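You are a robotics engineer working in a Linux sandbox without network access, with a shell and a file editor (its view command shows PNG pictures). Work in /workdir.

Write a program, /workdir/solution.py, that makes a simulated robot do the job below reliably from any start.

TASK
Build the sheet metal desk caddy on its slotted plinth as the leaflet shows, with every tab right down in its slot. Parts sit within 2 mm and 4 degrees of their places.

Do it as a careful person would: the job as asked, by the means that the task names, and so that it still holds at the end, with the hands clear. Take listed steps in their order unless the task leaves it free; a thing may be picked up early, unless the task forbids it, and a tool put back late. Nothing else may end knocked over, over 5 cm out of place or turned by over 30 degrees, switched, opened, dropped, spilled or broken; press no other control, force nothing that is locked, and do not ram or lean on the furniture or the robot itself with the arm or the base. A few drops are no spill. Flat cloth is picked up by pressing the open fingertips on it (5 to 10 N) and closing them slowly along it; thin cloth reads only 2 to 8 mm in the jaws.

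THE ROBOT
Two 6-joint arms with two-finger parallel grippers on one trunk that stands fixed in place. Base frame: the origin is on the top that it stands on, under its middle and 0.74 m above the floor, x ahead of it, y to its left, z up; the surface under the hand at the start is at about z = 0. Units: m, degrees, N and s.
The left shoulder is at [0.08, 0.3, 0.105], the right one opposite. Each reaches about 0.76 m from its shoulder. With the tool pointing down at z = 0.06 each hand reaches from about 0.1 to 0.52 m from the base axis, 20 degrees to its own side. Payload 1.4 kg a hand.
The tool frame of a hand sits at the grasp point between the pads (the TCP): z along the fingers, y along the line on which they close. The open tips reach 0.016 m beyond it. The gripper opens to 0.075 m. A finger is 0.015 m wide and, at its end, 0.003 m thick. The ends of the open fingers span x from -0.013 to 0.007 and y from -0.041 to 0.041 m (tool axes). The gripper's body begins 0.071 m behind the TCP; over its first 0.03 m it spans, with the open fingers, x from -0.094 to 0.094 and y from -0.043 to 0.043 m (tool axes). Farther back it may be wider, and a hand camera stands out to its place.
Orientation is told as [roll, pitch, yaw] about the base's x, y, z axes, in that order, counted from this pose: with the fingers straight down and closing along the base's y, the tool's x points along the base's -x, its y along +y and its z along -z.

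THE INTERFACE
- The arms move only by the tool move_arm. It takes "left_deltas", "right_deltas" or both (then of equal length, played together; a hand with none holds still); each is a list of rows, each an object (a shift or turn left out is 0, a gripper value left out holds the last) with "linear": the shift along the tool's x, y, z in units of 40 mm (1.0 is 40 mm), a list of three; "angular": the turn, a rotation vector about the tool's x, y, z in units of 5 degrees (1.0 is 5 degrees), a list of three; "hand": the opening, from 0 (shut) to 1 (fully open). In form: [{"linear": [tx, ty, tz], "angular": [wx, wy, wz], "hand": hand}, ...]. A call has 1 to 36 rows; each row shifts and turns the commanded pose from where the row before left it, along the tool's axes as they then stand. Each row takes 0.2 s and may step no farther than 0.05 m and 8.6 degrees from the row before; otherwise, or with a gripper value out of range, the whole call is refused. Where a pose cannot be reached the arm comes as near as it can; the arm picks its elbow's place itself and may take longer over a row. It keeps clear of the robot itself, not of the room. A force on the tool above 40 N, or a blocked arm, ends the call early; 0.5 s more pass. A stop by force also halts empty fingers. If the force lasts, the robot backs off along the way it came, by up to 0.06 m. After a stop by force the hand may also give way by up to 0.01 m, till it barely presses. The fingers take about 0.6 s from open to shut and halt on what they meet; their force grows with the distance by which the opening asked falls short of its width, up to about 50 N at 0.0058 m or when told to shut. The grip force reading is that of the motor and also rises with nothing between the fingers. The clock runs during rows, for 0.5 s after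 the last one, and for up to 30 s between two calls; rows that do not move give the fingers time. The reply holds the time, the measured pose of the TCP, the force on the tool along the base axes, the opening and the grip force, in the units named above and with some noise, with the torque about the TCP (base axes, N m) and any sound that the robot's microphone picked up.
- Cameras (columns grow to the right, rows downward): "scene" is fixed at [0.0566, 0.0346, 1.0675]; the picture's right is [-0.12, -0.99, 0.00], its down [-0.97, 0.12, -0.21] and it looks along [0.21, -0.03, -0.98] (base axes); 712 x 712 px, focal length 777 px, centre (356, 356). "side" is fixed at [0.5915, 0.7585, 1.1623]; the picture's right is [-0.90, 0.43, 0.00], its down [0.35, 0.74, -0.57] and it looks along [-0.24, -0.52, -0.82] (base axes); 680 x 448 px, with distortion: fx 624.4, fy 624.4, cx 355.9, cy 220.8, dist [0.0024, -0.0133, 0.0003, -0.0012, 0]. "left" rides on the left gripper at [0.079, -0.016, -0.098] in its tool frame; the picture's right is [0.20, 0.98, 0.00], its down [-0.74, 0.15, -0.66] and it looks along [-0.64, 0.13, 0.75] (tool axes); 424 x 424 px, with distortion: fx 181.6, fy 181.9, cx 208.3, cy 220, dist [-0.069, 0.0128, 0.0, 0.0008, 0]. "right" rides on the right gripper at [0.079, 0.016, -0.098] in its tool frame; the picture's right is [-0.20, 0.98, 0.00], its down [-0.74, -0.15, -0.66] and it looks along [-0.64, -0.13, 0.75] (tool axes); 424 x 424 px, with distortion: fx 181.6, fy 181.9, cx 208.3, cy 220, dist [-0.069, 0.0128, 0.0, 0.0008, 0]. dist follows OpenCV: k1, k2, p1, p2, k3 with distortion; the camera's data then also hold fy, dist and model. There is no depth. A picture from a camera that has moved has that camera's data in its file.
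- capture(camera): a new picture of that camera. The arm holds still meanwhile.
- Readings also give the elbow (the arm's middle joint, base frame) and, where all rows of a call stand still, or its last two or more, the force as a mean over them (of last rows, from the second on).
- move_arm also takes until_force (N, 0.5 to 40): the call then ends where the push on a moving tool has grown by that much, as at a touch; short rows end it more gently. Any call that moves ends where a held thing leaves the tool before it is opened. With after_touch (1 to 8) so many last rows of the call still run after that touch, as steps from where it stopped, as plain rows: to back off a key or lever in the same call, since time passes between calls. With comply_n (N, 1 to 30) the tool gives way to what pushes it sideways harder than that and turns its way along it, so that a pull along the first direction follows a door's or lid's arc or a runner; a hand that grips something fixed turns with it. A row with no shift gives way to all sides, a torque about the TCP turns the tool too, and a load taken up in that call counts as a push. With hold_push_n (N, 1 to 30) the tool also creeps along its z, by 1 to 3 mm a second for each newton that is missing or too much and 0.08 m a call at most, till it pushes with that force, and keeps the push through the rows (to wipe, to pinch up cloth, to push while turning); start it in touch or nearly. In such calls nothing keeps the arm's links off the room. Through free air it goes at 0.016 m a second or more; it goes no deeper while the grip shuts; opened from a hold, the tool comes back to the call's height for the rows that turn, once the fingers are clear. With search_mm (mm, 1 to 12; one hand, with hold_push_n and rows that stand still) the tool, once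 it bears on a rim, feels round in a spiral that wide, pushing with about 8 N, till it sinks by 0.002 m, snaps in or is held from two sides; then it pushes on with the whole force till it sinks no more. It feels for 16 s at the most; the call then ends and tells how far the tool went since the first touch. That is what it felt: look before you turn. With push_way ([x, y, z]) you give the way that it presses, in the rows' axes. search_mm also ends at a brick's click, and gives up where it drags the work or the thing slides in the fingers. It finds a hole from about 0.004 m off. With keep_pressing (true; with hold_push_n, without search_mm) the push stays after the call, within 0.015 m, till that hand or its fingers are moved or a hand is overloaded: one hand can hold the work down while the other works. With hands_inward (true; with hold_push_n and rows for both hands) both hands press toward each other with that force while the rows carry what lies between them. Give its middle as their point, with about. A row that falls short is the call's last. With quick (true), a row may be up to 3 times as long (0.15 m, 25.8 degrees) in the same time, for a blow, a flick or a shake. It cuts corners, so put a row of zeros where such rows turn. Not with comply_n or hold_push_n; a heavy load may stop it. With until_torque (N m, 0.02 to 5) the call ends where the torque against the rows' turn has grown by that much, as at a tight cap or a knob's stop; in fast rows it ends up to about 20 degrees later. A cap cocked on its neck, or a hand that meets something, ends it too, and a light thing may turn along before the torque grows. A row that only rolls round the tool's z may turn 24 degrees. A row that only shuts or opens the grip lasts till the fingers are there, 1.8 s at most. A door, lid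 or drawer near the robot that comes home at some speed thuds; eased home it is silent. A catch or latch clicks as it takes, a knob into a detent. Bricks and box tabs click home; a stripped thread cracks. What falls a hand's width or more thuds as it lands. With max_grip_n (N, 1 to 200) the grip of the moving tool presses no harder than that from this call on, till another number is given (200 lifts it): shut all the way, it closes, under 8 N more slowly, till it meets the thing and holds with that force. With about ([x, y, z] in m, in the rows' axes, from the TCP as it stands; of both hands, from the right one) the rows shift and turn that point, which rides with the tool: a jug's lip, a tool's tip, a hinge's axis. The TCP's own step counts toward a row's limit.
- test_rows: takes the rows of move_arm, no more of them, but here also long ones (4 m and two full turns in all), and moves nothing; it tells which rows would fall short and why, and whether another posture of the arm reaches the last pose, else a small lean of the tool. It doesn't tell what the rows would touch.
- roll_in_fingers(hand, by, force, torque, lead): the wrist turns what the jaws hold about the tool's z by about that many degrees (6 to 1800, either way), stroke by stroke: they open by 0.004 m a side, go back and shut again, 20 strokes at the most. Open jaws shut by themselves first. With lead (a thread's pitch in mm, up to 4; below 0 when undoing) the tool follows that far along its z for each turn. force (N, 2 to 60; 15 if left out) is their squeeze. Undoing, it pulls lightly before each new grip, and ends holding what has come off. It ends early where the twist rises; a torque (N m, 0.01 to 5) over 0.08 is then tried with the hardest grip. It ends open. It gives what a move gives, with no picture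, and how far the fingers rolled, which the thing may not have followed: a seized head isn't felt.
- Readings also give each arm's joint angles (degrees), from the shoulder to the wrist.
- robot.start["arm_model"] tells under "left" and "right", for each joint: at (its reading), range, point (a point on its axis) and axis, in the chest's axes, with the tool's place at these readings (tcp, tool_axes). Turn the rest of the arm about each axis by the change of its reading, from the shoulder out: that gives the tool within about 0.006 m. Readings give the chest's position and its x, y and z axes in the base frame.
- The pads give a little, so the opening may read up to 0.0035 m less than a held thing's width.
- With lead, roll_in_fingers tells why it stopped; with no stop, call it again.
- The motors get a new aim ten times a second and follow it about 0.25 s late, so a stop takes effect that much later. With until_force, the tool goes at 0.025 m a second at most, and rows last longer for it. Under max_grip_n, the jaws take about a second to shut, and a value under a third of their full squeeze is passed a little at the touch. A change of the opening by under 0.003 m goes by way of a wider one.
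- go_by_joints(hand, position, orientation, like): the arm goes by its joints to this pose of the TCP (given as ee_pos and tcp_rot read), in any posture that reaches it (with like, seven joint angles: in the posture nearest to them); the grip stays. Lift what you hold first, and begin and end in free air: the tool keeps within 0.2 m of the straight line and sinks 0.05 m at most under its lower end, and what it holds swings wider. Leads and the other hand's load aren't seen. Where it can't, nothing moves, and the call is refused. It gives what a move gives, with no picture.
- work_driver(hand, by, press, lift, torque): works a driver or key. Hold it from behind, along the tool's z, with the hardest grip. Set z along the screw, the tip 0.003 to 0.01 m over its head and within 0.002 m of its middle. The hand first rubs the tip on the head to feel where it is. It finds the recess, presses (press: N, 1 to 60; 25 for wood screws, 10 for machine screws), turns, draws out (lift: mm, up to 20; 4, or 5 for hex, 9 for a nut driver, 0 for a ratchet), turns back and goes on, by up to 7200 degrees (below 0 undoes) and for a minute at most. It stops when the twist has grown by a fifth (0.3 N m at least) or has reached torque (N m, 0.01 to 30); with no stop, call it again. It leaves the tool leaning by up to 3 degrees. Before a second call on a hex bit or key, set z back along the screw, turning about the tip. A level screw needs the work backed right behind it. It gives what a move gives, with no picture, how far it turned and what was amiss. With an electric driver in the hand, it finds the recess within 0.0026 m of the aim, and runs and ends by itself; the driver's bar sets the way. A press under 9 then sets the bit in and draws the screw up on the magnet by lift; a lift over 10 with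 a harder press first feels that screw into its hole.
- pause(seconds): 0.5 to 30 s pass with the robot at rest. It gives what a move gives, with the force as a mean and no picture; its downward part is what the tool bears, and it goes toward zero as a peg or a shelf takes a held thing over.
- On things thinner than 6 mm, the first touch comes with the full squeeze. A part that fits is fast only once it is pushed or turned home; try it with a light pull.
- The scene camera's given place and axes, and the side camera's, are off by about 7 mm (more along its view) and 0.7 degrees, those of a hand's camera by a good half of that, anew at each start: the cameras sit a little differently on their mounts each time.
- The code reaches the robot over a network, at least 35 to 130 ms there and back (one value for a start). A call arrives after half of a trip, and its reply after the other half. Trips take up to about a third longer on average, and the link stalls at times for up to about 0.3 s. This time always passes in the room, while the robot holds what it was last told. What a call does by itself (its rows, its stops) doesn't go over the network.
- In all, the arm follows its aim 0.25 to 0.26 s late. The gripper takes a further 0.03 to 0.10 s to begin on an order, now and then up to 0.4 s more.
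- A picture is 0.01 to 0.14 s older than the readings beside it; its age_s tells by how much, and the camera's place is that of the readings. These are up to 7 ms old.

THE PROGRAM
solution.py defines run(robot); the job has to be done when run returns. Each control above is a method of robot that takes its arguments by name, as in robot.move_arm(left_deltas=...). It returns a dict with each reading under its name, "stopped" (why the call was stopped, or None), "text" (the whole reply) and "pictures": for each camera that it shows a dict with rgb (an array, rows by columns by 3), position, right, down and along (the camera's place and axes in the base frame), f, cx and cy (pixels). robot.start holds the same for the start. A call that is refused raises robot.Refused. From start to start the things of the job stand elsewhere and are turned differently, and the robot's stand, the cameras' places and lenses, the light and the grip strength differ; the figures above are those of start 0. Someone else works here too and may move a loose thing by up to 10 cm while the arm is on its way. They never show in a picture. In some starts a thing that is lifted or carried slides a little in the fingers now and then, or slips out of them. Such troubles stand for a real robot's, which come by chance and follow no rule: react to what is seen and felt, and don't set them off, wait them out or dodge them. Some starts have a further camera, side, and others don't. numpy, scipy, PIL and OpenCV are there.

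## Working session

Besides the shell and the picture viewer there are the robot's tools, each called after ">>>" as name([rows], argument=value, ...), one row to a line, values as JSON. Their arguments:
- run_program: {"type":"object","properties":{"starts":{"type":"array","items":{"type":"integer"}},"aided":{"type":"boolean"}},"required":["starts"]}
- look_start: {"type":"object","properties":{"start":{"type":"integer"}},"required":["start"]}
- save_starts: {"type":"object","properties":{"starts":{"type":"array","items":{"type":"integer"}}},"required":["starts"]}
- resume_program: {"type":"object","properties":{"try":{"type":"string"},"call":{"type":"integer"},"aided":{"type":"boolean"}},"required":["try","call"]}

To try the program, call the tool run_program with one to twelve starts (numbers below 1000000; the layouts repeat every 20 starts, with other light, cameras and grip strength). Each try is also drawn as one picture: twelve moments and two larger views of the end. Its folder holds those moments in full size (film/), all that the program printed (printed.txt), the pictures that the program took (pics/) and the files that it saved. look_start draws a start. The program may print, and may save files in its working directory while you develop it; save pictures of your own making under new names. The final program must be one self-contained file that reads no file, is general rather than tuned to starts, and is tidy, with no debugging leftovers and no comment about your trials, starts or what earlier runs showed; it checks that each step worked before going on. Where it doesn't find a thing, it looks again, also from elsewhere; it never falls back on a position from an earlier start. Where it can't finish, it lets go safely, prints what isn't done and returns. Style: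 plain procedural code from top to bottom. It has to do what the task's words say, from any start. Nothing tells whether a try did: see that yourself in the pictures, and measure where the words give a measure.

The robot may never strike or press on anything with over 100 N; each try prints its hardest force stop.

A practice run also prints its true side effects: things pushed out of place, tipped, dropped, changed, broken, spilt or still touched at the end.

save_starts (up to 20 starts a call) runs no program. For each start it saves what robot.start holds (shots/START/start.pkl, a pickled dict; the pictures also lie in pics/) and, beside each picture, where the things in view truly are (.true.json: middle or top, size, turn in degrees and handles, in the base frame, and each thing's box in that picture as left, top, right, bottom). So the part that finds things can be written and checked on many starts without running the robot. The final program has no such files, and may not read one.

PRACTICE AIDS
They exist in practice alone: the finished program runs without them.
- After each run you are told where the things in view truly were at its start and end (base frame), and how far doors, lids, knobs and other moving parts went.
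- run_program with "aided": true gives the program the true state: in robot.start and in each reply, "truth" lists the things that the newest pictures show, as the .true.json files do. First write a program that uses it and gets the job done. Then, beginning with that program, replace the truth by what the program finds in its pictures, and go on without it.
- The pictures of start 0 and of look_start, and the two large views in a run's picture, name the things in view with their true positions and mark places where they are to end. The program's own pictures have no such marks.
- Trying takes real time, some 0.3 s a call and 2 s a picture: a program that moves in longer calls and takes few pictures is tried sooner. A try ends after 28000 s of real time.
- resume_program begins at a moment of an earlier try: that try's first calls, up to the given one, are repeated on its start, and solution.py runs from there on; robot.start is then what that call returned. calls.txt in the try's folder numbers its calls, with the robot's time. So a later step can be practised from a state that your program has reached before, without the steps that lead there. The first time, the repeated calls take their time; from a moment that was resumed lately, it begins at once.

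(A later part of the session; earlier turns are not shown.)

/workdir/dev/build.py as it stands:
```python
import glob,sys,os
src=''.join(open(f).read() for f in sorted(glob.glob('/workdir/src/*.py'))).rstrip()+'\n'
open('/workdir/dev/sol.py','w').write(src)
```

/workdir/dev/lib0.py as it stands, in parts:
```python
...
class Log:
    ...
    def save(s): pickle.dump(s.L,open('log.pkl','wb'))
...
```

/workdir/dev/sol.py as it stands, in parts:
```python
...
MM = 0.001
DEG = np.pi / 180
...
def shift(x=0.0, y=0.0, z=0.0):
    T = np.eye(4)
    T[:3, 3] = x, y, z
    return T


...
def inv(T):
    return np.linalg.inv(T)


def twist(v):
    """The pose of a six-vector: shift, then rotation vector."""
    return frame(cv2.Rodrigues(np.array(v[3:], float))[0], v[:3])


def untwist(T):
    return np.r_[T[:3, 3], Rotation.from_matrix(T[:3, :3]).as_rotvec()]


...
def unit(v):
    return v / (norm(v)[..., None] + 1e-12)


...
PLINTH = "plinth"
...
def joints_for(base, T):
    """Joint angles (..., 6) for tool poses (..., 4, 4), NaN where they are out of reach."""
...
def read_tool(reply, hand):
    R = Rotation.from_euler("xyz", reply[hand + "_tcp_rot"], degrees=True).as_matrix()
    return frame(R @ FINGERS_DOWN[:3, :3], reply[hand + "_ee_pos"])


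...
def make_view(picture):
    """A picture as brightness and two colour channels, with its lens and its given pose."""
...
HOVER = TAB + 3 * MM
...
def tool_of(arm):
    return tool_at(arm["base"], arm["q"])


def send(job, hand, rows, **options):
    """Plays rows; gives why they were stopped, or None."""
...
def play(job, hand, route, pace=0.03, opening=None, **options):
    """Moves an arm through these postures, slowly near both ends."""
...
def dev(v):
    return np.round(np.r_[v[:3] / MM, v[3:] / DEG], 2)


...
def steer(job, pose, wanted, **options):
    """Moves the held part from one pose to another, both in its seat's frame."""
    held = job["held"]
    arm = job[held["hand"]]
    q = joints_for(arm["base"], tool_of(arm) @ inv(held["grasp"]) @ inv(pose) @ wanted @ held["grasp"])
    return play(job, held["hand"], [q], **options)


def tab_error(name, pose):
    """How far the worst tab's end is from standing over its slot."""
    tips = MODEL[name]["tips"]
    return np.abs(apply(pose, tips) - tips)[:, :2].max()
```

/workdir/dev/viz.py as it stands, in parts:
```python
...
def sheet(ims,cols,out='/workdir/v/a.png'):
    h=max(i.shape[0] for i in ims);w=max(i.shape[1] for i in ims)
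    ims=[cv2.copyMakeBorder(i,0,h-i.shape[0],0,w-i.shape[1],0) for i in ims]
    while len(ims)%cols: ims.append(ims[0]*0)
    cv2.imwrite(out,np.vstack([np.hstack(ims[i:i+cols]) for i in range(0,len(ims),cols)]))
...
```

>>> run_program(starts=[0,2])

```text
start 0: the program ran to its end; ended at 117 s after 50 calls; force stops 0; side effects: dc letters is still touched; picture: runs/007_start0/film.png
truly, at the start (base frame, m): slotted plinth middle [0.247, 0.019, 0.009], turned -28.0 degrees; tall letter pocket middle [0.359, 0.397, 0.047], turned -65.0 degrees; note pocket middle [0.519, -0.236, 0.029], turned 78.0 degrees; tall pen tube middle [0.291, -0.234, 0.049], turned 64.0 degrees; middle pen tube middle [0.287, 0.218, 0.039], turned -174.0 degrees; short pen tube middle [0.422, -0.326, 0.029], turned -33.0 degrees; clip well middle [0.212, 0.222, 0.016], turned -75.0 degrees; ticket pocket middle [0.41, -0.165, 0.023], turned 133.0 degrees; leaflet middle [0.57, 0.094, 0.133], turned -87.0 degrees
truly, at the end (base frame, m): slotted plinth middle [0.247, 0.019, 0.009], turned -28.0 degrees; tall letter pocket middle [0.205, 0.07, 0.065], turned -28.0 degrees; note pocket middle [0.519, -0.236, 0.029], turned 78.0 degrees; tall pen tube middle [0.291, -0.234, 0.049], turned 64.0 degrees; middle pen tube middle [0.287, 0.218, 0.039], turned -174.0 degrees; short pen tube middle [0.422, -0.326, 0.029], turned -33.0 degrees; clip well middle [0.212, 0.222, 0.016], turned -75.0 degrees; ticket pocket middle [0.41, -0.165, 0.023], turned 133.0 degrees; leaflet middle [0.57, 0.094, 0.133], turned -87.0 degrees
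 0.94 [-4.52 -5.66 -0.76 -0.3   1.31 -0.4 ]
DEV down None [-0.   -0.6  -0.85  0.41  0.17  0.06]
DEV lifted None 0.0012
DEV held 0.98 266 [-0.28  0.15  1.31 -0.13 -0.18  0.1 ]
left True True
True
DEV held 0.98 265 [ 0.06 -0.04 -0.12 -0.03 -0.03 -0.03]
DEV asm 1.00 105 [-2.14  1.55 -0.03 -0.03  0.08  0.05]
DEV sight [ 5.13  2.58 24.76  0.85 -0.48 -0.52] tips [ 5.18  2.7  24.73] F [0.9 0.3 0.2]
DEV held 0.97 263 [-0.   -0.04 -0.14 -0.02  0.04 -0.01]
DEV asm 1.00 88 [-0.12 -0.65  0.37  0.04  0.12 -0.01]
DEV sight [-0.06  0.78  8.53  0.02 -0.04  0.2 ] tips [-0.05  0.79  8.53] F [ 3.1 -2.6  0. ]
DEV held 0.97 263 [ 0.    0.01  0.   -0.   -0.01  0.01]
DEV asm 1.00 87 [-0.94 -1.11  0.52  0.03  0.12 -0.26]
DEV sight [-0.31  0.82  9.65  0.09  0.07  0.28] tips [-0.31  0.83  9.65] F [-2.   2.4 -3.2]
DEV held 0.97 264 [ 0.06 -0.03  0.11 -0.02 -0.05 -0.01]
DEV asm 1.00 88 [-0.59  0.44  0.14  0.06  0.16  0.08]
DEV sight [ 0.86  0.4  11.63 -0.02 -0.15  0.29] tips [ 0.89  0.4  11.63] F [ 0.1  0.5 -2. ]
DEV held 0.97 263 [-0.    0.01 -0.    0.    0.    0.01]
DEV asm 1.00 88 [ 0.35 -0.38  0.5   0.03  0.11 -0.12]
DEV sight [ 0.78  0.33 11.63 -0.02 -0.17  0.17] tips [ 0.81  0.33 11.63] F [ 1.1 -1.9  0.2]
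DEV held 0.97 264 [ 0.   -0.01 -0.1   0.    0.02  0.  ]
DEV asm 1.00 84 [-0.76  0.64  0.09  0.    0.09  0.07]
DEV sight [ 0.14 -0.78 11.94 -0.3   0.04 -0.1 ] tips [ 0.13 -0.83 11.95] F [ 0.4  0.5 -0.9]
calls 44
stopped in row 2 (left hand): the force on the tool changed by as much as was asked; the commanded pose now lies on the row's line, as far along as the tool got
DEV held 0.97 262 [-0.04 -0.05  0.11 -0.05  0.01 -0.01]
DEV asm 1.00 88 [ 0.36  0.1  -0.19 -0.06  0.03  0.08]
DEV sight [-0.97 -0.83  8.12 -0.21  0.1  -0.08] tips [-0.99 -0.86  8.13] F [ 0.   0.2 -0.5]
stopped in row 1 (left hand): the force on the tool changed by as much as was asked; the commanded pose now lies on the row's line, as far along as the tool got
DEV held 0.97 264 [-0.   -0.02 -0.03 -0.01  0.01  0.  ]
DEV asm 1.00 84 [ 0.03 -0.17 -0.42  0.02  0.02 -0.03]
DEV sight [-2.64 -0.03  8.38 -0.28  0.14 -0.08] tips [-2.66 -0.07  8.38] F [-1.2  1.7 -0.3]
stopped in row 1 (left hand): the force on the tool changed by as much as was asked; the commanded pose now lies on the row's line, as far along as the tool got
DEV held 0.95 258 [-0.   -0.02  0.04 -0.02 -0.    0.02]
DEV asm 1.00 84 [ 0.13 -0.45 -0.31  0.02 -0.01 -0.05]
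DEV sight [-2.53 -0.15  8.04 -0.3   0.17 -0.09] tips [-2.56 -0.19  8.05] F [1.2 1.  1.3]

start 2: the program ran to its end; ended at 99 s after 49 calls; force stops 0; side effects: dc letters is still touched; picture: runs/007_start2/film.png
truly, at the start (base frame, m): slotted plinth middle [0.284, -0.051, 0.009], turned 40.0 degrees; tall letter pocket middle [0.381, 0.183, 0.047], turned 0.0 degrees; note pocket middle [0.421, -0.261, 0.029], turned 64.0 degrees; tall pen tube middle [0.366, -0.388, 0.049], turned -167.0 degrees; middle pen tube middle [0.22, 0.149, 0.039], turned -101.0 degrees; short pen tube middle [0.482, -0.553, 0.029], turned 43.0 degrees; clip well middle [0.366, 0.26, 0.016], turned -38.0 degrees; ticket pocket middle [0.483, -0.356, 0.023], turned 58.0 degrees; leaflet middle [0.628, -0.122, 0.133], turned -90.0 degrees; longest green die segment middle [0.403, 0.64, 0.044], turned -90.0 degrees
truly, at the end (base frame, m): slotted plinth middle [0.284, -0.051, 0.009], turned 40.0 degrees; tall letter pocket middle [0.222, -0.068, 0.057], turned 40.0 degrees; note pocket middle [0.421, -0.261, 0.029], turned 64.0 degrees; tall pen tube middle [0.366, -0.388, 0.049], turned -167.0 degrees; middle pen tube middle [0.22, 0.149, 0.039], turned -101.0 degrees; short pen tube middle [0.482, -0.553, 0.029], turned 43.0 degrees; clip well middle [0.366, 0.26, 0.016], turned -38.0 degrees; ticket pocket middle [0.483, -0.356, 0.023], turned 58.0 degrees; leaflet middle [0.628, -0.122, 0.133], turned -90.0 degrees
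.5 0.9 0.5 0.4 0.5 0.8]
True {'plinth': (array([ 0.282, -0.053]), 39), 'tall letter pocket': (array([0.382, 0.179]), -1), 'note pocket': (array([ 0.417, -0.266]), 63), 'tall pen tube': (array([ 0.36 , -0.392]), 11), 'middle pen tube': (array([0.221, 0.15 ]), 78), 'short pen tube': (array([ 0.475, -0.56 ]), 42), 'clip well': (array([0.368, 0.257]), 141), 'ticket pocket': (array([ 0.478, -0.362]), 57)}
DEV pick 0.96 0.97 [-6.78  5.07 -1.78  0.08  0.4  -0.11]
DEV pick 0.96 0.97 [-5.37  6.37 -1.63  0.01  0.26  0.16]
DEV down None [ 0.32  1.31  0.3  -0.15  0.22 -0.27]
DEV lifted None 0.0012
DEV held 0.99 274 [-0.34  0.23  0.61 -0.1  -0.19  0.06]
left True True
True
DEV held 0.99 272 [ 0.07  0.07 -0.16  0.09  0.03  0.02]
DEV asm 1.00 105 [-2.31  1.67 -0.41  0.04  0.15  0.01]
DEV sight [ 4.73 -0.56 24.06  0.48 -0.68  0.39] tips [ 4.84 -0.5  24.05] F [ 1.  -1.5  0. ]
DEV held 0.97 268 [-0.02 -0.04  0.03 -0.04 -0.   -0.03]
DEV asm 1.00 92 [ 1.08 -0.34  0.16  0.09  0.28  0.12]
DEV sight [ 1.85 -1.25  9.52 -0.12 -0.4   0.02] tips [ 1.9  -1.27  9.53] F [ 2.3 -4.3  0.9]
DEV held 0.97 268 [ 0.02  0.03 -0.08  0.03  0.    0.01]
DEV asm 1.00 86 [-1.19  0.04 -0.37  0.08  0.24 -0.13]
DEV sight [ 0.14 -0.85 10.27 -0.03 -0.04  0.04] tips [ 0.14 -0.85 10.27] F [ 0.8 -1.8 -0.3]
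DEV held 0.97 269 [-0.02  0.    0.01 -0.    0.01 -0.  ]
DEV asm 1.00 86 [ 0.06  0.05 -0.04  0.08  0.21 -0.05]
DEV sight [-0.17 -0.81 10.94 -0.11  0.02  0.07] tips [-0.17 -0.82 10.95] F [ 1.4 -0.3 -0.7]
DEV held 0.99 272 [-0.    0.02 -0.    0.02 -0.    0.01]
DEV asm 1.00 90 [ 0.14  0.08 -0.07  0.07  0.25  0.04]
DEV sight [ 0.07  0.7  10.56  0.03 -0.04  0.04] tips [ 0.08  0.7  10.56] F [ 0.9 -0.9 -0.2]
DEV held 0.98 271 [ 0.01  0.   -0.01  0.01 -0.    0.  ]
DEV asm 1.00 90 [-0.24  0.01 -0.03  0.08  0.25 -0.03]
DEV sight [ 0.07  0.7  10.51  0.02 -0.04  0.05] tips [ 0.07  0.7  10.51] F [ 1.   0.1 -0.5]
calls 43
None
DEV held 0.92 227 [-0.01 -0.04 -0.03 -0.04  0.01  0.03]
DEV asm 0.96 90 [ 0.62 -0.24 -0.36  0.16  0.28  0.07]
DEV sight [ 0.04  0.62  0.5  -0.19 -0.02 -0.08] tips [0.04 0.59 0.5 ] F [ 0.6 -0.2 -0.5]
None
DEV held 0.92 225 [ 0.01  0.    0.02 -0.   -0.01  0.01]
DEV asm 0.95 89 [ 0.79 -0.04 -0.39  0.21  0.33  0.09]
DEV sight [ 0.09  0.51  0.17 -0.25 -0.08 -0.15] tips [0.09 0.48 0.18] F [ 0.1 -0.1  1.3]
None
DEV held 0.91 224 [-0.01 -0.01 -0.03 -0.    0.02 -0.  ]
DEV asm 0.95 89 [-0.3   0.07 -0.76  0.22  0.32 -0.06]
DEV sight [ 0.08  0.55  0.25 -0.04 -0.09 -0.15] tips [0.09 0.55 0.25] F [0.4 2.2 2.6]
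```

```bash
cd /workdir && head -12 runs/007_start0/printed.txt | cut -c1-200; tail -8 runs/007_start0/calls.txt | cut -c1-150; cat > solution.py <<'E'
import sys,os,io,contextlib
sys.path.insert(0,'/workdir/dev')
from sol import *
from lib0 import Log
import pickle
def quiet(f,*a,**k):
    with contextlib.redirect_stdout(io.StringIO()): return f(*a,**k)
def run(robot):
    R=Log(robot)
    job=pickle.load(open('/workdir/runs/007_start0/job.pkl','rb'));job['robot']=R
    held=job['held'];hand=held['hand'];arm=job[hand]
    def S(tag):
        p=quiet(sight,job);print(tag,dev(untwist(p)),'err %.2f'%(tab_error(held['name'],p)/MM),arm['force'],job['reply']['clock']);return p
    def target(pose,wanted): return tool_of(arm)@inv(held['grasp'])@inv(pose)@wanted@held['grasp']
    pose=S('start')
    for up,side in ((6,.6),(10,1.)):
      for k in range(5):
        T=target(pose,shift(z=HOVER));q=joints_for(arm['base'],T);away=joints_for(arm['base'],shift(z=up*MM)@T)+np.array([side,0,0,0,-side*1.5,side*1.5])*DEG
        play(job,hand,[away,q],pace=.003);pose=S('uni %d'%up)
      r=play(job,hand,[joints_for(arm['base'],shift(z=-.002)@tool_of(arm))],pace=.003);pose=S('down2')
    print(steer(job,pose,shift(z=-.002),until_force=8));pose=S('in')
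E
```

```text
DEV calib left [-58.   0.   4.  75. -10.  32.] 227
DEV calib left [-42.  -4.   9.  63.  -8. -70.] 228
DEV calib left [-45. -28.  30.  60. -15. 100.] 215
DEV calib right [ 49.  18. -15.  70.  14. -23.] 228
DEV calib right [ 66.  15. -12.  70. -18.  52.] 206
DEV calib right [ 63.   3.  -2.  65.  -9. -42.] 228
DEV offsets [ 0.5  0.   0.1  1.4  0.9  3.  -1.3  0.6  0.5  1.5  1.9  3. ] [0.2473 0.0228] -27.3 worst [0.3 0.3 0.4 0.7 0.3 0.5]
True {'plinth': (array([0.247, 0.023]), -27), 'tall letter pocket': (array([0.359, 0.403]), -65), 'note pocket': (array([ 0.522, -0.232]), 78), 'tall pen tube': (array([ 0.293, -0.23 ]), 64), 'middle 
DEV pick 0.97 0.94 [-5.14 -5.46 -0.73 -0.27  1.21 -0.24]
DEV pick 0.96 0.94 [-4.52 -5.66 -0.76 -0.3   1.31 -0.4 ]
DEV down None [-0.   -0.6  -0.85  0.41  0.17  0.06]
DEV lifted None 0.0012
43 112.7 s move_arm
44 112.8 s capture
45 114.3 s move_arm
46 114.3 s capture
47 115.6 s move_arm
48 115.7 s capture
49 117.1 s move_arm
50 117.2 s capture
```

>>> resume_program(try="007_start0", call=44)

```text
start 0: the program ran to its end; ended at 138 s after 27 calls; force stops 0; side effects: dc letters is still touched; picture: runs/008_start0/film.png
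truly, at the start (base frame, m): slotted plinth middle [0.247, 0.019, 0.009], turned -28.0 degrees; tall letter pocket middle [0.359, 0.397, 0.047], turned -65.0 degrees; note pocket middle [0.519, -0.236, 0.029], turned 78.0 degrees; tall pen tube middle [0.291, -0.234, 0.049], turned 64.0 degrees; middle pen tube middle [0.287, 0.218, 0.039], turned -174.0 degrees; short pen tube middle [0.422, -0.326, 0.029], turned -33.0 degrees; clip well middle [0.212, 0.222, 0.016], turned -75.0 degrees; ticket pocket middle [0.41, -0.165, 0.023], turned 133.0 degrees; leaflet middle [0.57, 0.094, 0.133], turned -87.0 degrees
truly, at the end (base frame, m): slotted plinth middle [0.247, 0.019, 0.009], turned -28.0 degrees; tall letter pocket middle [0.205, 0.071, 0.065], turned -28.0 degrees; note pocket middle [0.519, -0.236, 0.029], turned 78.0 degrees; tall pen tube middle [0.291, -0.234, 0.049], turned 64.0 degrees; middle pen tube middle [0.287, 0.218, 0.039], turned -174.0 degrees; short pen tube middle [0.422, -0.326, 0.029], turned -33.0 degrees; clip well middle [0.212, 0.222, 0.016], turned -75.0 degrees; ticket pocket middle [0.41, -0.165, 0.023], turned 133.0 degrees; leaflet middle [0.57, 0.094, 0.133], turned -87.0 degrees
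start [ 0.41 -0.65 10.64 -0.28  0.12  0.25] err 0.87 [ 0.4  0.5 -0.9] 112.7
uni 6 [-1.31 -1.08 12.52 -0.26  0.49 -0.36] err 1.49 [-0.5  2.2 -1.8] 114.5
uni 6 [-0.5  -0.92 10.95 -0.09  0.06 -0.28] err 1.14 [ 2.2 -1.1 -0.8] 116.3
uni 6 [ 0.68 -0.14 12.13 -0.03 -0.14  0.23] err 0.77 [ 1.9 -1.7  1.3] 118.2
uni 6 [-0.48  0.92  9.8   0.09  0.02 -0.09] err 1.00 [-1.6  0.9 -1.8] 120.2
uni 6 [ 0.61  0.03 12.14 -0.05 -0.24  0.06] err 0.66 [ 0.1 -1.3  0.4] 122.2
down2 [-0.19  0.42 10.14  0.01 -0.07  0.05] err 0.46 [ 0.8  0.  -0.4] 123.2
uni 10 [ 0.37 -0.3  10.48 -0.15 -0.    0.17] err 0.44 [ 1.  -1.3  0. ] 125.6
uni 10 [-0.37 -0.09 11.37 -0.06  0.05  0.04] err 0.38 [ 0.4 -0.1 -0.1] 127.9
uni 10 [ 0.87 -0.49 11.75  0.03 -0.19 -0.26] err 0.98 [-0.4  1.8 -1.2] 130.3
uni 10 [ 0.3   0.42 10.78  0.09 -0.02 -0.07] err 0.48 [-0.4  0.5  0.9] 132.7
uni 10 [-0.91  0.03 11.27 -0.08  0.27 -0.07] err 0.97 [ 2.6 -1.   0.1] 135.1
down2 [-0.42 -0.27  8.6  -0.03  0.04  0.33] err 0.54 [ 0.3 -0.3  0.1] 136.1
stopped in row 1 (left hand): the force on the tool changed by as much as was asked; the commanded pose now lies on the row's line, as far along as the tool got
in [-2.58  0.45  8.65 -0.24 -0.03 -0.14] err 2.62 [-1.7  1.7 -1.1] 137.6
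```

```bash
cd /workdir && cat > solution.py <<'E'
import sys,os,io,contextlib
sys.path.insert(0,'/workdir/dev')
from sol import *
from lib0 import Log
import pickle
def quiet(f,*a,**k):
    with contextlib.redirect_stdout(io.StringIO()): return f(*a,**k)
def run(robot):
    R=Log(robot)
    job=pickle.load(open('/workdir/runs/007_start0/job.pkl','rb'));job['robot']=R
    held=job['held'];hand=held['hand'];arm=job[hand]
    def S(tag):
        p=quiet(sight,job);print(tag,dev(untwist(p)),'err %.2f'%(tab_error(held['name'],p)/MM),arm['force'],job['reply']['clock'],'plinth',job['pose'][PLINTH][:2,3].round(4));return p
    pose=S('start')
    try:
      for off,mm in (((0,0),2),((1,1),2),((-1,1),2),((1,-1),3),((0,0),1.5)):
        steer(job,pose,shift(off[0]*MM,off[1]*MM,.010));pose=S('at')
        way=(inv(held['grasp'])@inv(pose))[:3,:3]@[0,0,-1]
        r=send(job,hand,[{}]*3,hold_push_n=10,search_mm=mm,push_way=way.tolist());print(r);pose=S('searched')
        steer(job,pose,shift(z=.012));pose=S('out')
      print(R.L[4][2]['text'][:900])
    finally: R.save()
E
```

```text
(no output)
```

>>> resume_program(try="007_start0", call=44)

```text
start 0: the program ran to its end; ended at 203 s after 31 calls; force stops 0; side effects: dc letters is still touched; picture: runs/009_start0/film.png
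truly, at the start (base frame, m): slotted plinth middle [0.247, 0.019, 0.009], turned -28.0 degrees; tall letter pocket middle [0.359, 0.397, 0.047], turned -65.0 degrees; note pocket middle [0.519, -0.236, 0.029], turned 78.0 degrees; tall pen tube middle [0.291, -0.234, 0.049], turned 64.0 degrees; middle pen tube middle [0.287, 0.218, 0.039], turned -174.0 degrees; short pen tube middle [0.422, -0.326, 0.029], turned -33.0 degrees; clip well middle [0.212, 0.222, 0.016], turned -75.0 degrees; ticket pocket middle [0.41, -0.165, 0.023], turned 133.0 degrees; leaflet middle [0.57, 0.094, 0.133], turned -87.0 degrees
truly, at the end (base frame, m): slotted plinth middle [0.247, 0.019, 0.009], turned -28.0 degrees; tall letter pocket middle [0.208, 0.07, 0.066], turned -27.0 degrees; note pocket middle [0.519, -0.236, 0.029], turned 78.0 degrees; tall pen tube middle [0.291, -0.234, 0.049], turned 64.0 degrees; middle pen tube middle [0.287, 0.218, 0.039], turned -174.0 degrees; short pen tube middle [0.422, -0.326, 0.029], turned -33.0 degrees; clip well middle [0.212, 0.222, 0.016], turned -75.0 degrees; ticket pocket middle [0.41, -0.165, 0.023], turned 133.0 degrees; leaflet middle [0.57, 0.094, 0.133], turned -87.0 degrees
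0.14 -1.08 10.96 -0.25  0.24  0.08] err 1.17 [ 0.1  0.5 -0.8] 113.5 plinth [0.2446 0.0243]
None
searched [-0.03 -2.25  7.82 -0.79  0.25 -0.63] err 2.82 [ 1.6 -1.2  9.6] 131.2 plinth [0.2445 0.0241]
out [ 0.19 -2.24  7.82 -0.42  0.14  0.09] err 2.37 [0.2 0.2 6.3] 132.2 plinth [0.2458 0.0245]
at [ 0.21 -2.36  7.81 -0.49  0.27  0.01] err 2.43 [-1.   1.   3.6] 133.2 plinth [0.2455 0.0248]
None
searched [ 0.69 -2.47  7.56 -0.61 -0.45  0.24] err 2.73 [ 1.6 -0.7  9.4] 150.4 plinth [0.2449 0.0245]
out [ 0.7  -2.35  7.61 -0.26  0.07  0.13] err 2.48 [-2.1  2.2  4.4] 151.4 plinth [0.2459 0.0255]
at [ 0.7  -2.37  7.59 -0.25  0.05  0.03] err 2.43 [ 0.3 -0.7  4.2] 152.3 plinth [0.2457 0.0254]
None
searched [ 0.53 -2.05  7.48  0.08 -0.31 -0.53] err 2.43 [ 1.8 -1.  10.1] 169.5 plinth [0.2455 0.0251]
out [ 0.53 -2.06  7.62  0.09 -0.18 -0.45] err 2.38 [-1.  -0.2  6.2] 170.5 plinth [0.2461 0.026 ]
at [ 0.85 -1.76  7.42 -0.09 -0.05  0.11] err 1.85 [-0.8 -0.4  3.5] 171.4 plinth [0.2466 0.0259]
None
searched [ 0.1  -1.03  7.41 -0.22 -0.12  0.24] err 1.24 [ 0.3 -1.4  9. ] 188.6 plinth [0.2461 0.0256]
out [ 0.1  -0.96  7.64 -0.12  0.01  0.34] err 1.23 [-1.1 -0.3  5.3] 189.6 plinth [0.2462 0.0261]
at [ 0.15 -1.11  7.62  0.03  0.31  0.33] err 1.35 [ 0.2 -0.9  4.6] 190.6 plinth [0.2465 0.0258]
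stopped in row 3 (left hand): it sank and bears again, or is held from two sides; the commanded pose is now the measured one
searched [ 0.45  0.28 -0.37 -0.25  0.2   0.51] err 0.61 [0. 0. 0.] 201.6 plinth [0.2449 0.0244]
out [0.44 0.75 8.61 0.51 0.18 0.22] err 0.98 [ 0.   0.7 -2.2] 202.7 plinth [0.2448 0.0248]
clock: 131.2
left_ee_pos: [0.2136, 0.0801, 0.104]
left_tcp_rot: [-2.1, -0.6, -25.8]
left_ft_force: [1.6, -1.2, 9.6]
left_mean force: [0.17, 0.47, 8.45]
left_moment: [0.1, -0.03, 0.04]
left_grip_width: 0.0017
left_grip_force: 49.9
left_joint angles: [50.1, 6.5, 0.0, 102.4, 69.7, 88.3, 24.3]
left_elbow: [0.0917, 0.2599, 0.3662]
right_ee_pos: [0.2758, -0.3583, 0.2776]
right_tcp_rot: [0.1, -40.9, -14.9]
right_ft_force: [0.5, 1.3, 0.5]
right_mean force: [0.29, 0.23, 0.1]
right_moment: [-0.02, -0.03, 0.02]
right_grip_width: 0.075
right_grip_force: 0.0
right_joint angles: [-15.4, -27.9, 0.0, 95.2, 71.8, 89.6, -0.3]
right_elbow: [-0.038, -0.2748, 0.3386]
left joints allow a turn about the tool's z of: [150.0, -90.0]
the left tool went since the first touch: [0.0001, -0.0003, -0.0001]
chest position: [-0.0002, 0.0002, 0.1049]
chest axes: [[1.0, 0.0, 0.0001], [0.0, 1.0, 0.0], [-0.0001, 0.0, 1.0]]
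```

```bash
cd /workdir && cat > solution.py <<'E'
import sys,os,io,contextlib
sys.path.insert(0,'/workdir/dev')
from sol import *
from lib0 import Log
import pickle
def quiet(f,*a,**k):
    with contextlib.redirect_stdout(io.StringIO()): return f(*a,**k)
def run(robot):
    R=Log(robot);rng=np.random.default_rng(0)
    job=pickle.load(open('/workdir/runs/007_start0/job.pkl','rb'));job['robot']=R
    held=job['held'];hand=held['hand'];arm=job[hand];name=held['name']
    def S(tag):
        p=quiet(sight,job);print(tag,dev(untwist(p)),'aim',dev(aim)[:3],'F',arm['force']);return untwist(p)
    aim=np.zeros(6);aim=S('start')
    def go(new,pace=.001):
        nonlocal aim
        steer(job,twist(aim),twist(new),pace=pace);aim=new.copy()
    up=np.array([0,0,MM,0,0,0]);flat=np.array([1,1,0,1,1,1])
    try:
      for trial in range(7):
        bias=aim*0
        go(aim*flat+13*up+np.r_[rng.normal(size=2)*2*MM,0,0,0,0],.004);v=S('-- trial');aim=v
        go(10*up,.002);v=S('hover')
        for k in range(3):
            go(aim-.6*(v-10*up)*(flat+up/MM)-5*up if k==0 else aim-5*up);v=S('touch')
            if v[2]<7*MM: break
            e=np.r_[v[:2],0,0,0,0];back=aim.copy()
            go(aim-e-2*MM*unit(e),.0005);v2=S('drag')
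            if v2[2]<7*MM: break
            go(back+5*up-.6*v*flat,.002)
    finally: R.save()
E
```

```text
(no output)
```

>>> resume_program(try="007_start0", call=44)

```text
start 0: the program ran to its end; ended at 218 s after 112 calls; force stops 0; side effects: dc letters is still touched; picture: runs/010_start0/film.png
truly, at the start (base frame, m): slotted plinth middle [0.247, 0.019, 0.009], turned -28.0 degrees; tall letter pocket middle [0.359, 0.397, 0.047], turned -65.0 degrees; note pocket middle [0.519, -0.236, 0.029], turned 78.0 degrees; tall pen tube middle [0.291, -0.234, 0.049], turned 64.0 degrees; middle pen tube middle [0.287, 0.218, 0.039], turned -174.0 degrees; short pen tube middle [0.422, -0.326, 0.029], turned -33.0 degrees; clip well middle [0.212, 0.222, 0.016], turned -75.0 degrees; ticket pocket middle [0.41, -0.165, 0.023], turned 133.0 degrees; leaflet middle [0.57, 0.094, 0.133], turned -87.0 degrees
truly, at the end (base frame, m): slotted plinth middle [0.247, 0.019, 0.009], turned -28.0 degrees; tall letter pocket middle [0.207, 0.069, 0.066], turned -28.0 degrees; note pocket middle [0.519, -0.236, 0.029], turned 78.0 degrees; tall pen tube middle [0.291, -0.234, 0.049], turned 64.0 degrees; middle pen tube middle [0.287, 0.218, 0.039], turned -174.0 degrees; short pen tube middle [0.422, -0.326, 0.029], turned -33.0 degrees; clip well middle [0.212, 0.222, 0.016], turned -75.0 degrees; ticket pocket middle [0.41, -0.165, 0.023], turned 133.0 degrees; leaflet middle [0.57, 0.094, 0.133], turned -87.0 degrees
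.06  0.19] aim [ 0.  0. 10.] F [ 1.3 -1.   0.5]
touch [ 0.47  1.29  7.36 -0.05 -0.11  0.2 ] aim [-0.62 -1.54  3.35] F [-0.4 -0.3 -0.3]
drag [ 0.38  1.15  7.24  0.37 -0.26  0.14] aim [-1.78 -4.71  3.35] F [1.2 1.3 3.5]
touch [ 0.42  0.98  7.4   0.4   0.04 -0.  ] aim [-0.9  -2.31  3.35] F [0.  0.3 0.7]
drag [ 0.   -0.49  7.37  0.47 -0.01 -0.15] aim [-2.11 -5.13  3.35] F [0.  0.4 0.3]
touch [ 0.06 -0.48  7.39  0.4  -0.05 -0.17] aim [-1.16 -2.9   3.35] F [ 1.9 -1.2  3.1]
drag [ 0.32  0.26  7.36  0.23 -0.27 -0.26] aim [-1.46 -0.44  3.35] F [-0.5 -2.1  0.2]
-- trial [-0.6  -0.71 12.53  0.12  0.11 -0.11] aim [-2.6  -5.14 13.  ] F [ 0.6  1.3 -1.8]
hover [-0.46 -0.83 12.34  0.08 -0.01 -0.09] aim [ 0.  0. 10.] F [ 1.1 -0.5 -0.4]
touch [-0.48 -0.87  7.97 -0.03 -0.07 -0.22] aim [0.28 0.5  3.6 ] F [ 0.3 -0.7  1.6]
drag [-0.38 -0.33  7.93 -0.04 -0.06 -0.34] aim [1.74 3.12 3.6 ] F [ 0.3 -0.9 -0.2]
touch [-0.35 -0.37  7.85 -0.05 -0.04 -0.04] aim [0.57 1.02 3.6 ] F [ 0.9 -1.3  2. ]
drag [-0.06  0.23  7.66 -0.08 -0.05 -0.  ] aim [2.3  2.84 3.6 ] F [-0.2 -1.2 -0.5]
touch [ 0.16  0.18  6.67 -0.06 -0.18  0.11] aim [0.78 1.24 3.6 ] F [-0.6  0.2 -1.6]
-- trial [-0.99  0.6  11.71  0.1   0.07  0.13] aim [-0.47  1.33 13.  ] F [ 0.6  0.7 -2.3]
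hover [-0.51  0.14 11.99  0.04 -0.04  0.17] aim [ 0.  0. 10.] F [-0.2  1.2 -0.9]
touch [-0.42 -1.18  8.88 -0.33 -0.03  0.14] aim [ 0.31 -0.08  3.8 ] F [ 0.6 -0.2  0.1]
drag [-0.05 -0.11  8.77 -0.36 -0.05 -0.03] aim [1.4  2.98 3.8 ] F [-0.2  0.  -0.1]
touch [ 0.55 -1.34  9.56 -0.28 -0.    0.03] aim [0.56 0.63 3.8 ] F [ 0.4  0.1 -0.6]
drag [-1.27 -0.59  8.   -0.17  0.22 -0.07] aim [-0.75  3.82  3.8 ] F [ 0.  -1.   0.2]
touch [-0.66 -0.69  9.19 -0.23  0.13 -0.02] aim [0.23 1.43 3.8 ] F [ 0.5 -0.5  0.2]
drag [-0.65 -0.57  9.15 -0.23  0.12 -0.18] aim [2.28 3.56 3.8 ] F [-0.5 -0.7 -1.8]
-- trial [-3.64 -0.9  15.46 -0.02  0.5  -0.03] aim [-4.02  1.41 13.  ] F [ 3.  -2.1  0.5]
hover [-1.16 -1.79 12.36 -0.15 -0.3  -0.03] aim [ 0.  0. 10.] F [ 0.1 -0.5 -0.6]
touch [-1.38 -1.71  8.18 -0.28 -0.3  -0.26] aim [0.7  1.08 3.58] F [ 1.3 -0.9  2. ]
drag [-0.53  0.96  7.92 -0.52 -0.31 -0.16] aim [3.33 4.34 3.58] F [ 1.  -2.1  0.9]
touch [-0.76  1.1   7.97 -0.18 -0.03  0.04] aim [1.52 2.1  3.58] F [ 0.3 -0.3  1.1]
drag [-0.54 -0.66  7.85 -0.16  0.03 -0.05] aim [ 3.43 -0.63  3.58] F [-0.9  0.6 -0.4]
touch [-0.48 -0.69  8.01 -0.18  0.05 -0.04] aim [1.98 1.45 3.58] F [-0.1  0.4  0.6]
drag [-0.36 -0.39  7.83 -0.23  0.01 -0.1 ] aim [3.6  3.78 3.58] F [-0.6  0.6 -1. ]
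```

```bash
cd /workdir && cat runs/010_start0/printed.txt
```

```text
start [ 0.41 -0.66 10.63 -0.3   0.12  0.25] aim [0. 0. 0.] F [ 0.4  0.5 -0.9]
-- trial [ 0.01 -0.49 11.41 -0.25  0.26  0.23] aim [ 0.67 -0.92 13.  ] F [-0.1  1.2 -1.8]
hover [-0.26 -1.65 12.53 -0.25  0.26 -0.11] aim [ 0.  0. 10.] F [-0.6  0.1 -0.9]
touch [-0.22 -1.19  7.83 -0.16  0.08 -0.12] aim [0.15 0.99 3.48] F [ 1.3 -1.   1.1]
drag [-0.38 -0.46  7.86 -0.3  -0.09 -0.29] aim [0.73 4.15 3.48] F [ 0.4 -0.9 -0.1]
touch [ 0.64 -1.01  8.64 -0.32 -0.26 -0.17] aim [0.28 1.7  3.48] F [ 0.3  0.6 -0.7]
drag [-0.11 -0.62  7.71 -0.35 -0.31 -0.14] aim [-1.42  4.41  3.48] F [ 1.3 -1.2  1.1]
touch [ 0.04  0.2   8.74 -0.   -0.12 -0.03] aim [-0.1   2.31  3.48] F [ 0.5  0.1 -0.8]
drag [-0.29 -0.74  8.84  0.04 -0.08 -0.03] aim [-0.58  0.16  3.48] F [ 0.2  0.2 -0.4]
-- trial [ 0.47 -1.44 15.96  0.13 -0.05 -0.09] aim [ 1.15  2.4  13.  ] F [-1.2  1.  -1.3]
hover [-0.78 -0.62 11.52  0.05  0.05 -0.28] aim [ 0.  0. 10.] F [ 0.  -0.9  0. ]
touch [ 0.48  0.65  6.36  0.   -0.13 -0.17] aim [0.47 0.37 4.09] F [-0.2  0.5  0. ]
-- trial [-0.29  1.29 11.39  0.12  0.16 -0.12] aim [-0.61  1.09 13.  ] F [-1.1  2.1 -2.7]
hover [-0.19  1.3  11.4   0.11  0.13 -0.11] aim [ 0.  0. 10.] F [-0.2  0.  -0.8]
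touch [ 0.68  0.95  7.5  -0.   -0.08  0.13] aim [ 0.11 -0.78  4.16] F [ 0.1  0.3 -0.8]
drag [-0.08 -0.4   7.39  0.06 -0.06  0.31] aim [-1.73 -3.36  4.16] F [ 1.1 -0.2  0. ]
touch [ 0.59 -0.89  7.61 -0.06 -0.13  0.02] aim [-0.29 -1.35  4.16] F [-0.9  0.2 -0.6]
drag [ 0.15  0.65  5.87 -0.21 -0.21  0.13] aim [-2.    1.21  4.16] F [ 0.  -1.5 -0.7]
-- trial [ 1.02  2.36 13.72 -0.25 -0.    0.11] aim [ 0.61  3.1  13.  ] F [-1.   0.9 -1.9]
hover [ 1.04  2.57 12.75 -0.09 -0.06  0.19] aim [ 0.  0. 10.] F [ 1.3 -1.   0.5]
touch [ 0.47  1.29  7.36 -0.05 -0.11  0.2 ] aim [-0.62 -1.54  3.35] F [-0.4 -0.3 -0.3]
drag [ 0.38  1.15  7.24  0.37 -0.26  0.14] aim [-1.78 -4.71  3.35] F [1.2 1.3 3.5]
touch [ 0.42  0.98  7.4   0.4   0.04 -0.  ] aim [-0.9  -2.31  3.35] F [0.  0.3 0.7]
drag [ 0.   -0.49  7.37  0.47 -0.01 -0.15] aim [-2.11 -5.13  3.35] F [0.  0.4 0.3]
touch [ 0.06 -0.48  7.39  0.4  -0.05 -0.17] aim [-1.16 -2.9   3.35] F [ 1.9 -1.2  3.1]
drag [ 0.32  0.26  7.36  0.23 -0.27 -0.26] aim [-1.46 -0.44  3.35] F [-0.5 -2.1  0.2]
-- trial [-0.6  -0.71 12.53  0.12  0.11 -0.11] aim [-2.6  -5.14 13.  ] F [ 0.6  1.3 -1.8]
hover [-0.46 -0.83 12.34  0.08 -0.01 -0.09] aim [ 0.  0. 10.] F [ 1.1 -0.5 -0.4]
touch [-0.48 -0.87  7.97 -0.03 -0.07 -0.22] aim [0.28 0.5  3.6 ] F [ 0.3 -0.7  1.6]
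drag [-0.38 -0.33  7.93 -0.04 -0.06 -0.34] aim [1.74 3.12 3.6 ] F [ 0.3 -0.9 -0.2]
touch [-0.35 -0.37  7.85 -0.05 -0.04 -0.04] aim [0.57 1.02 3.6 ] F [ 0.9 -1.3  2. ]
drag [-0.06  0.23  7.66 -0.08 -0.05 -0.  ] aim [2.3  2.84 3.6 ] F [-0.2 -1.2 -0.5]
touch [ 0.16  0.18  6.67 -0.06 -0.18  0.11] aim [0.78 1.24 3.6 ] F [-0.6  0.2 -1.6]
-- trial [-0.99  0.6  11.71  0.1   0.07  0.13] aim [-0.47  1.33 13.  ] F [ 0.6  0.7 -2.3]
hover [-0.51  0.14 11.99  0.04 -0.04  0.17] aim [ 0.  0. 10.] F [-0.2  1.2 -0.9]
touch [-0.42 -1.18  8.88 -0.33 -0.03  0.14] aim [ 0.31 -0.08  3.8 ] F [ 0.6 -0.2  0.1]
drag [-0.05 -0.11  8.77 -0.36 -0.05 -0.03] aim [1.4  2.98 3.8 ] F [-0.2  0.  -0.1]
touch [ 0.55 -1.34  9.56 -0.28 -0.    0.03] aim [0.56 0.63 3.8 ] F [ 0.4  0.1 -0.6]
drag [-1.27 -0.59  8.   -0.17  0.22 -0.07] aim [-0.75  3.82  3.8 ] F [ 0.  -1.   0.2]
touch [-0.66 -0.69  9.19 -0.23  0.13 -0.02] aim [0.23 1.43 3.8 ] F [ 0.5 -0.5  0.2]
drag [-0.65 -0.57  9.15 -0.23  0.12 -0.18] aim [2.28 3.56 3.8 ] F [-0.5 -0.7 -1.8]
-- trial [-3.64 -0.9  15.46 -0.02  0.5  -0.03] aim [-4.02  1.41 13.  ] F [ 3.  -2.1  0.5]
hover [-1.16 -1.79 12.36 -0.15 -0.3  -0.03] aim [ 0.  0. 10.] F [ 0.1 -0.5 -0.6]
touch [-1.38 -1.71  8.18 -0.28 -0.3  -0.26] aim [0.7  1.08 3.58] F [ 1.3 -0.9  2. ]
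drag [-0.53  0.96  7.92 -0.52 -0.31 -0.16] aim [3.33 4.34 3.58] F [ 1.  -2.1  0.9]
touch [-0.76  1.1   7.97 -0.18 -0.03  0.04] aim [1.52 2.1  3.58] F [ 0.3 -0.3  1.1]
drag [-0.54 -0.66  7.85 -0.16  0.03 -0.05] aim [ 3.43 -0.63  3.58] F [-0.9  0.6 -0.4]
touch [-0.48 -0.69  8.01 -0.18  0.05 -0.04] aim [1.98 1.45 3.58] F [-0.1  0.4  0.6]
drag [-0.36 -0.39  7.83 -0.23  0.01 -0.1 ] aim [3.6  3.78 3.58] F [-0.6  0.6 -1. ]
```

```bash
cd /workdir && cat > dev/t19.py <<'E'
from viz import *
import matplotlib;matplotlib.use('Agg');import matplotlib.pyplot as plt
L=pickle.load(open('runs/010_start0/log.pkl','rb'));job=pickle.load(open('runs/007_start0/job.pkl','rb'));arm=job['left'];B=arm['base']
L0=pickle.load(open('runs/007_start0/log.pkl','rb'))
C=read_tool([o for n,k,o in L0[:45] if 'clock' in o][-1],'left');qc=[];qr=[]
for n,k,o in L[1:]:
    if n=='move_arm':
        for r in k['left_deltas']: C=C@twist(np.r_[np.array(r['linear'])*.04,np.array(r['angular'])*5*DEG])
    if n=='capture':
        v=make_view(o['pictures']['left']);qr.append(joints_for(B,v['pose']@inv(arm['nominal'])));qc.append(joints_for(B,C))
qc=np.degrees(qc);qr=np.degrees(qr)
f,a=plt.subplots(6,1,figsize=(14,11))
for j in range(6): a[j].plot(qc[:,j]-np.median(qc[:,j]-qr[:,j]),'.-');a[j].plot(qr[:,j],'.-');a[j].grid()
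plt.tight_layout();plt.savefig('v/a.png',dpi=90)
E
python dev/t19.py
```

```text
Traceback (most recent call last):
  File "/workdir/dev/t19.py", line 2, in <module>
    import matplotlib;matplotlib.use('Agg');import matplotlib.pyplot as plt
    ^^^^^^^^^^^^^^^^^
ModuleNotFoundError: No module named 'matplotlib'
```

```bash
cd /workdir && cat >> dev/viz.py <<'E'
def plots(rows,W=1300,H=170):
    """rows: list of lists of series"""
    ims=[]
    for ss in rows:
        im=np.full((H,W,3),255,np.uint8);lo=min(np.min(s) for s in ss);hi=max(np.max(s) for s in ss)+1e-9
        for s,c in zip(ss,((200,80,0),(0,0,220),(0,150,0),(0,0,0))):
            p=np.c_[np.linspace(50,W-5,len(s)),(H-6)-(np.array(s)-lo)/(hi-lo)*(H-12)].astype(np.int32)
            cv2.polylines(im,[p],False,c,1,cv2.LINE_AA)
            for x in p: cv2.circle(im,tuple(map(int,x)),2,c,-1)
        cv2.putText(im,'%.2f'%hi,(0,12),0,.4,(0,0,0));cv2.putText(im,'%.2f'%lo,(0,H-4),0,.4,(0,0,0));im[-1]=0;ims.append(im)
    sheet(ims,1)
E
sed -i '/matplotlib/d; /^f,a=plt/d; /^for j in range(6): a/d; s/^plt.tight.*/plots([[qc[:,j]-np.median(qc[:,j]-qr[:,j]),qr[:,j]] for j in range(6)])/' dev/t19.py; python dev/t19.py
```

```text
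(no output)
```

View /workdir/v/a.png

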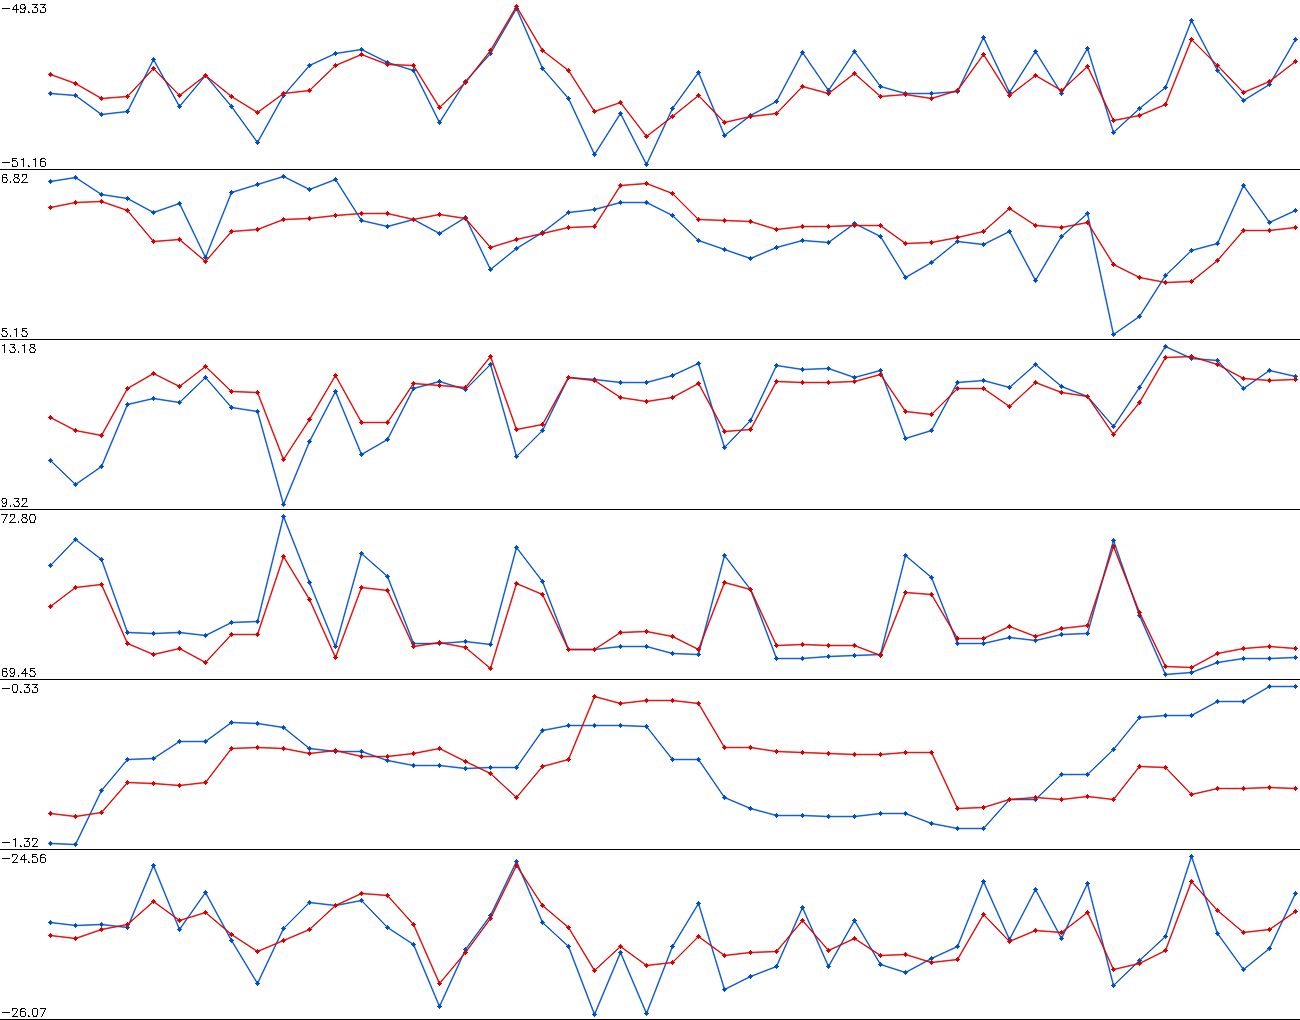

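```bash
cd /workdir && cat > solution.py <<'E'
import sys,os,io,contextlib
sys.path.insert(0,'/workdir/dev')
from sol import *
from lib0 import Log
import pickle
def quiet(f,*a,**k):
    with contextlib.redirect_stdout(io.StringIO()): return f(*a,**k)
def run(robot):
    R=Log(robot);rng=np.random.default_rng(0)
    job=pickle.load(open('/workdir/runs/007_start0/job.pkl','rb'));job['robot']=R
    held=job['held'];hand=held['hand'];arm=job[hand];name=held['name']
    def S(tag):
        p=quiet(sight,job);print(tag,dev(untwist(p)),'aim',dev(aim)[:3],'F',arm['force'],job['pose'][PLINTH][:2,3].round(4));return untwist(p)
    aim=np.zeros(6);aim=S('start')
    def go(*path):
        nonlocal aim
        P=[twist(v)@held['grasp'] for v in [aim,*path]];aim=path[-1].copy()
        rows=[{'linear':(d[:3]/.04).tolist(),'angular':(d[3:]/5/DEG).tolist()} for d in (untwist(inv(a)@b) for a,b in zip(P,P[1:]))]
        return send(job,hand,rows)
    up=np.array([0,0,MM,0,0,0]);flat=np.array([1,1,0,1,1,1])
    def sweeps(a,b,A,n=36):
        k=np.arange(1,n+1);r=A*MM*np.sin(k*np.pi/3)*np.minimum(1,(n-k)/8)/.866;th=k*np.pi/n+rng.uniform(0,6)
        return a+(b-a)*np.minimum(k/6,1)[:,None]+np.c_[r*np.cos(th),r*np.sin(th),np.zeros((n,4))]
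    try:
      for trial in range(10):
        A,z=((3,1),(4,-1))[trial%2]
        go(*np.linspace(aim,aim*flat+15*up,5)[1:]);aim=aim+np.r_[rng.normal(size=2)*2*MM,0,0,0,0]*0;go(aim+np.r_[rng.normal(size=2)*3*MM,0,0,0,0]+5*up);v=S('-- %d %d'%(A,z));aim=v
        go(*np.linspace(aim,11*up,4)[1:]);v=S('hover')
        new=aim-.6*v*flat;new[2]=z*MM
        for k in range(4):
            go(*sweeps(aim,new,A));v=S('sweep')
            if v[2]<6*MM: break
            new=aim-v*flat
        if v[2]<6*MM:
            go(*sweeps(aim,aim*flat-8*up,1.5,16));v=S('home')
    finally: R.save()
E
```

```text
(no output)
```

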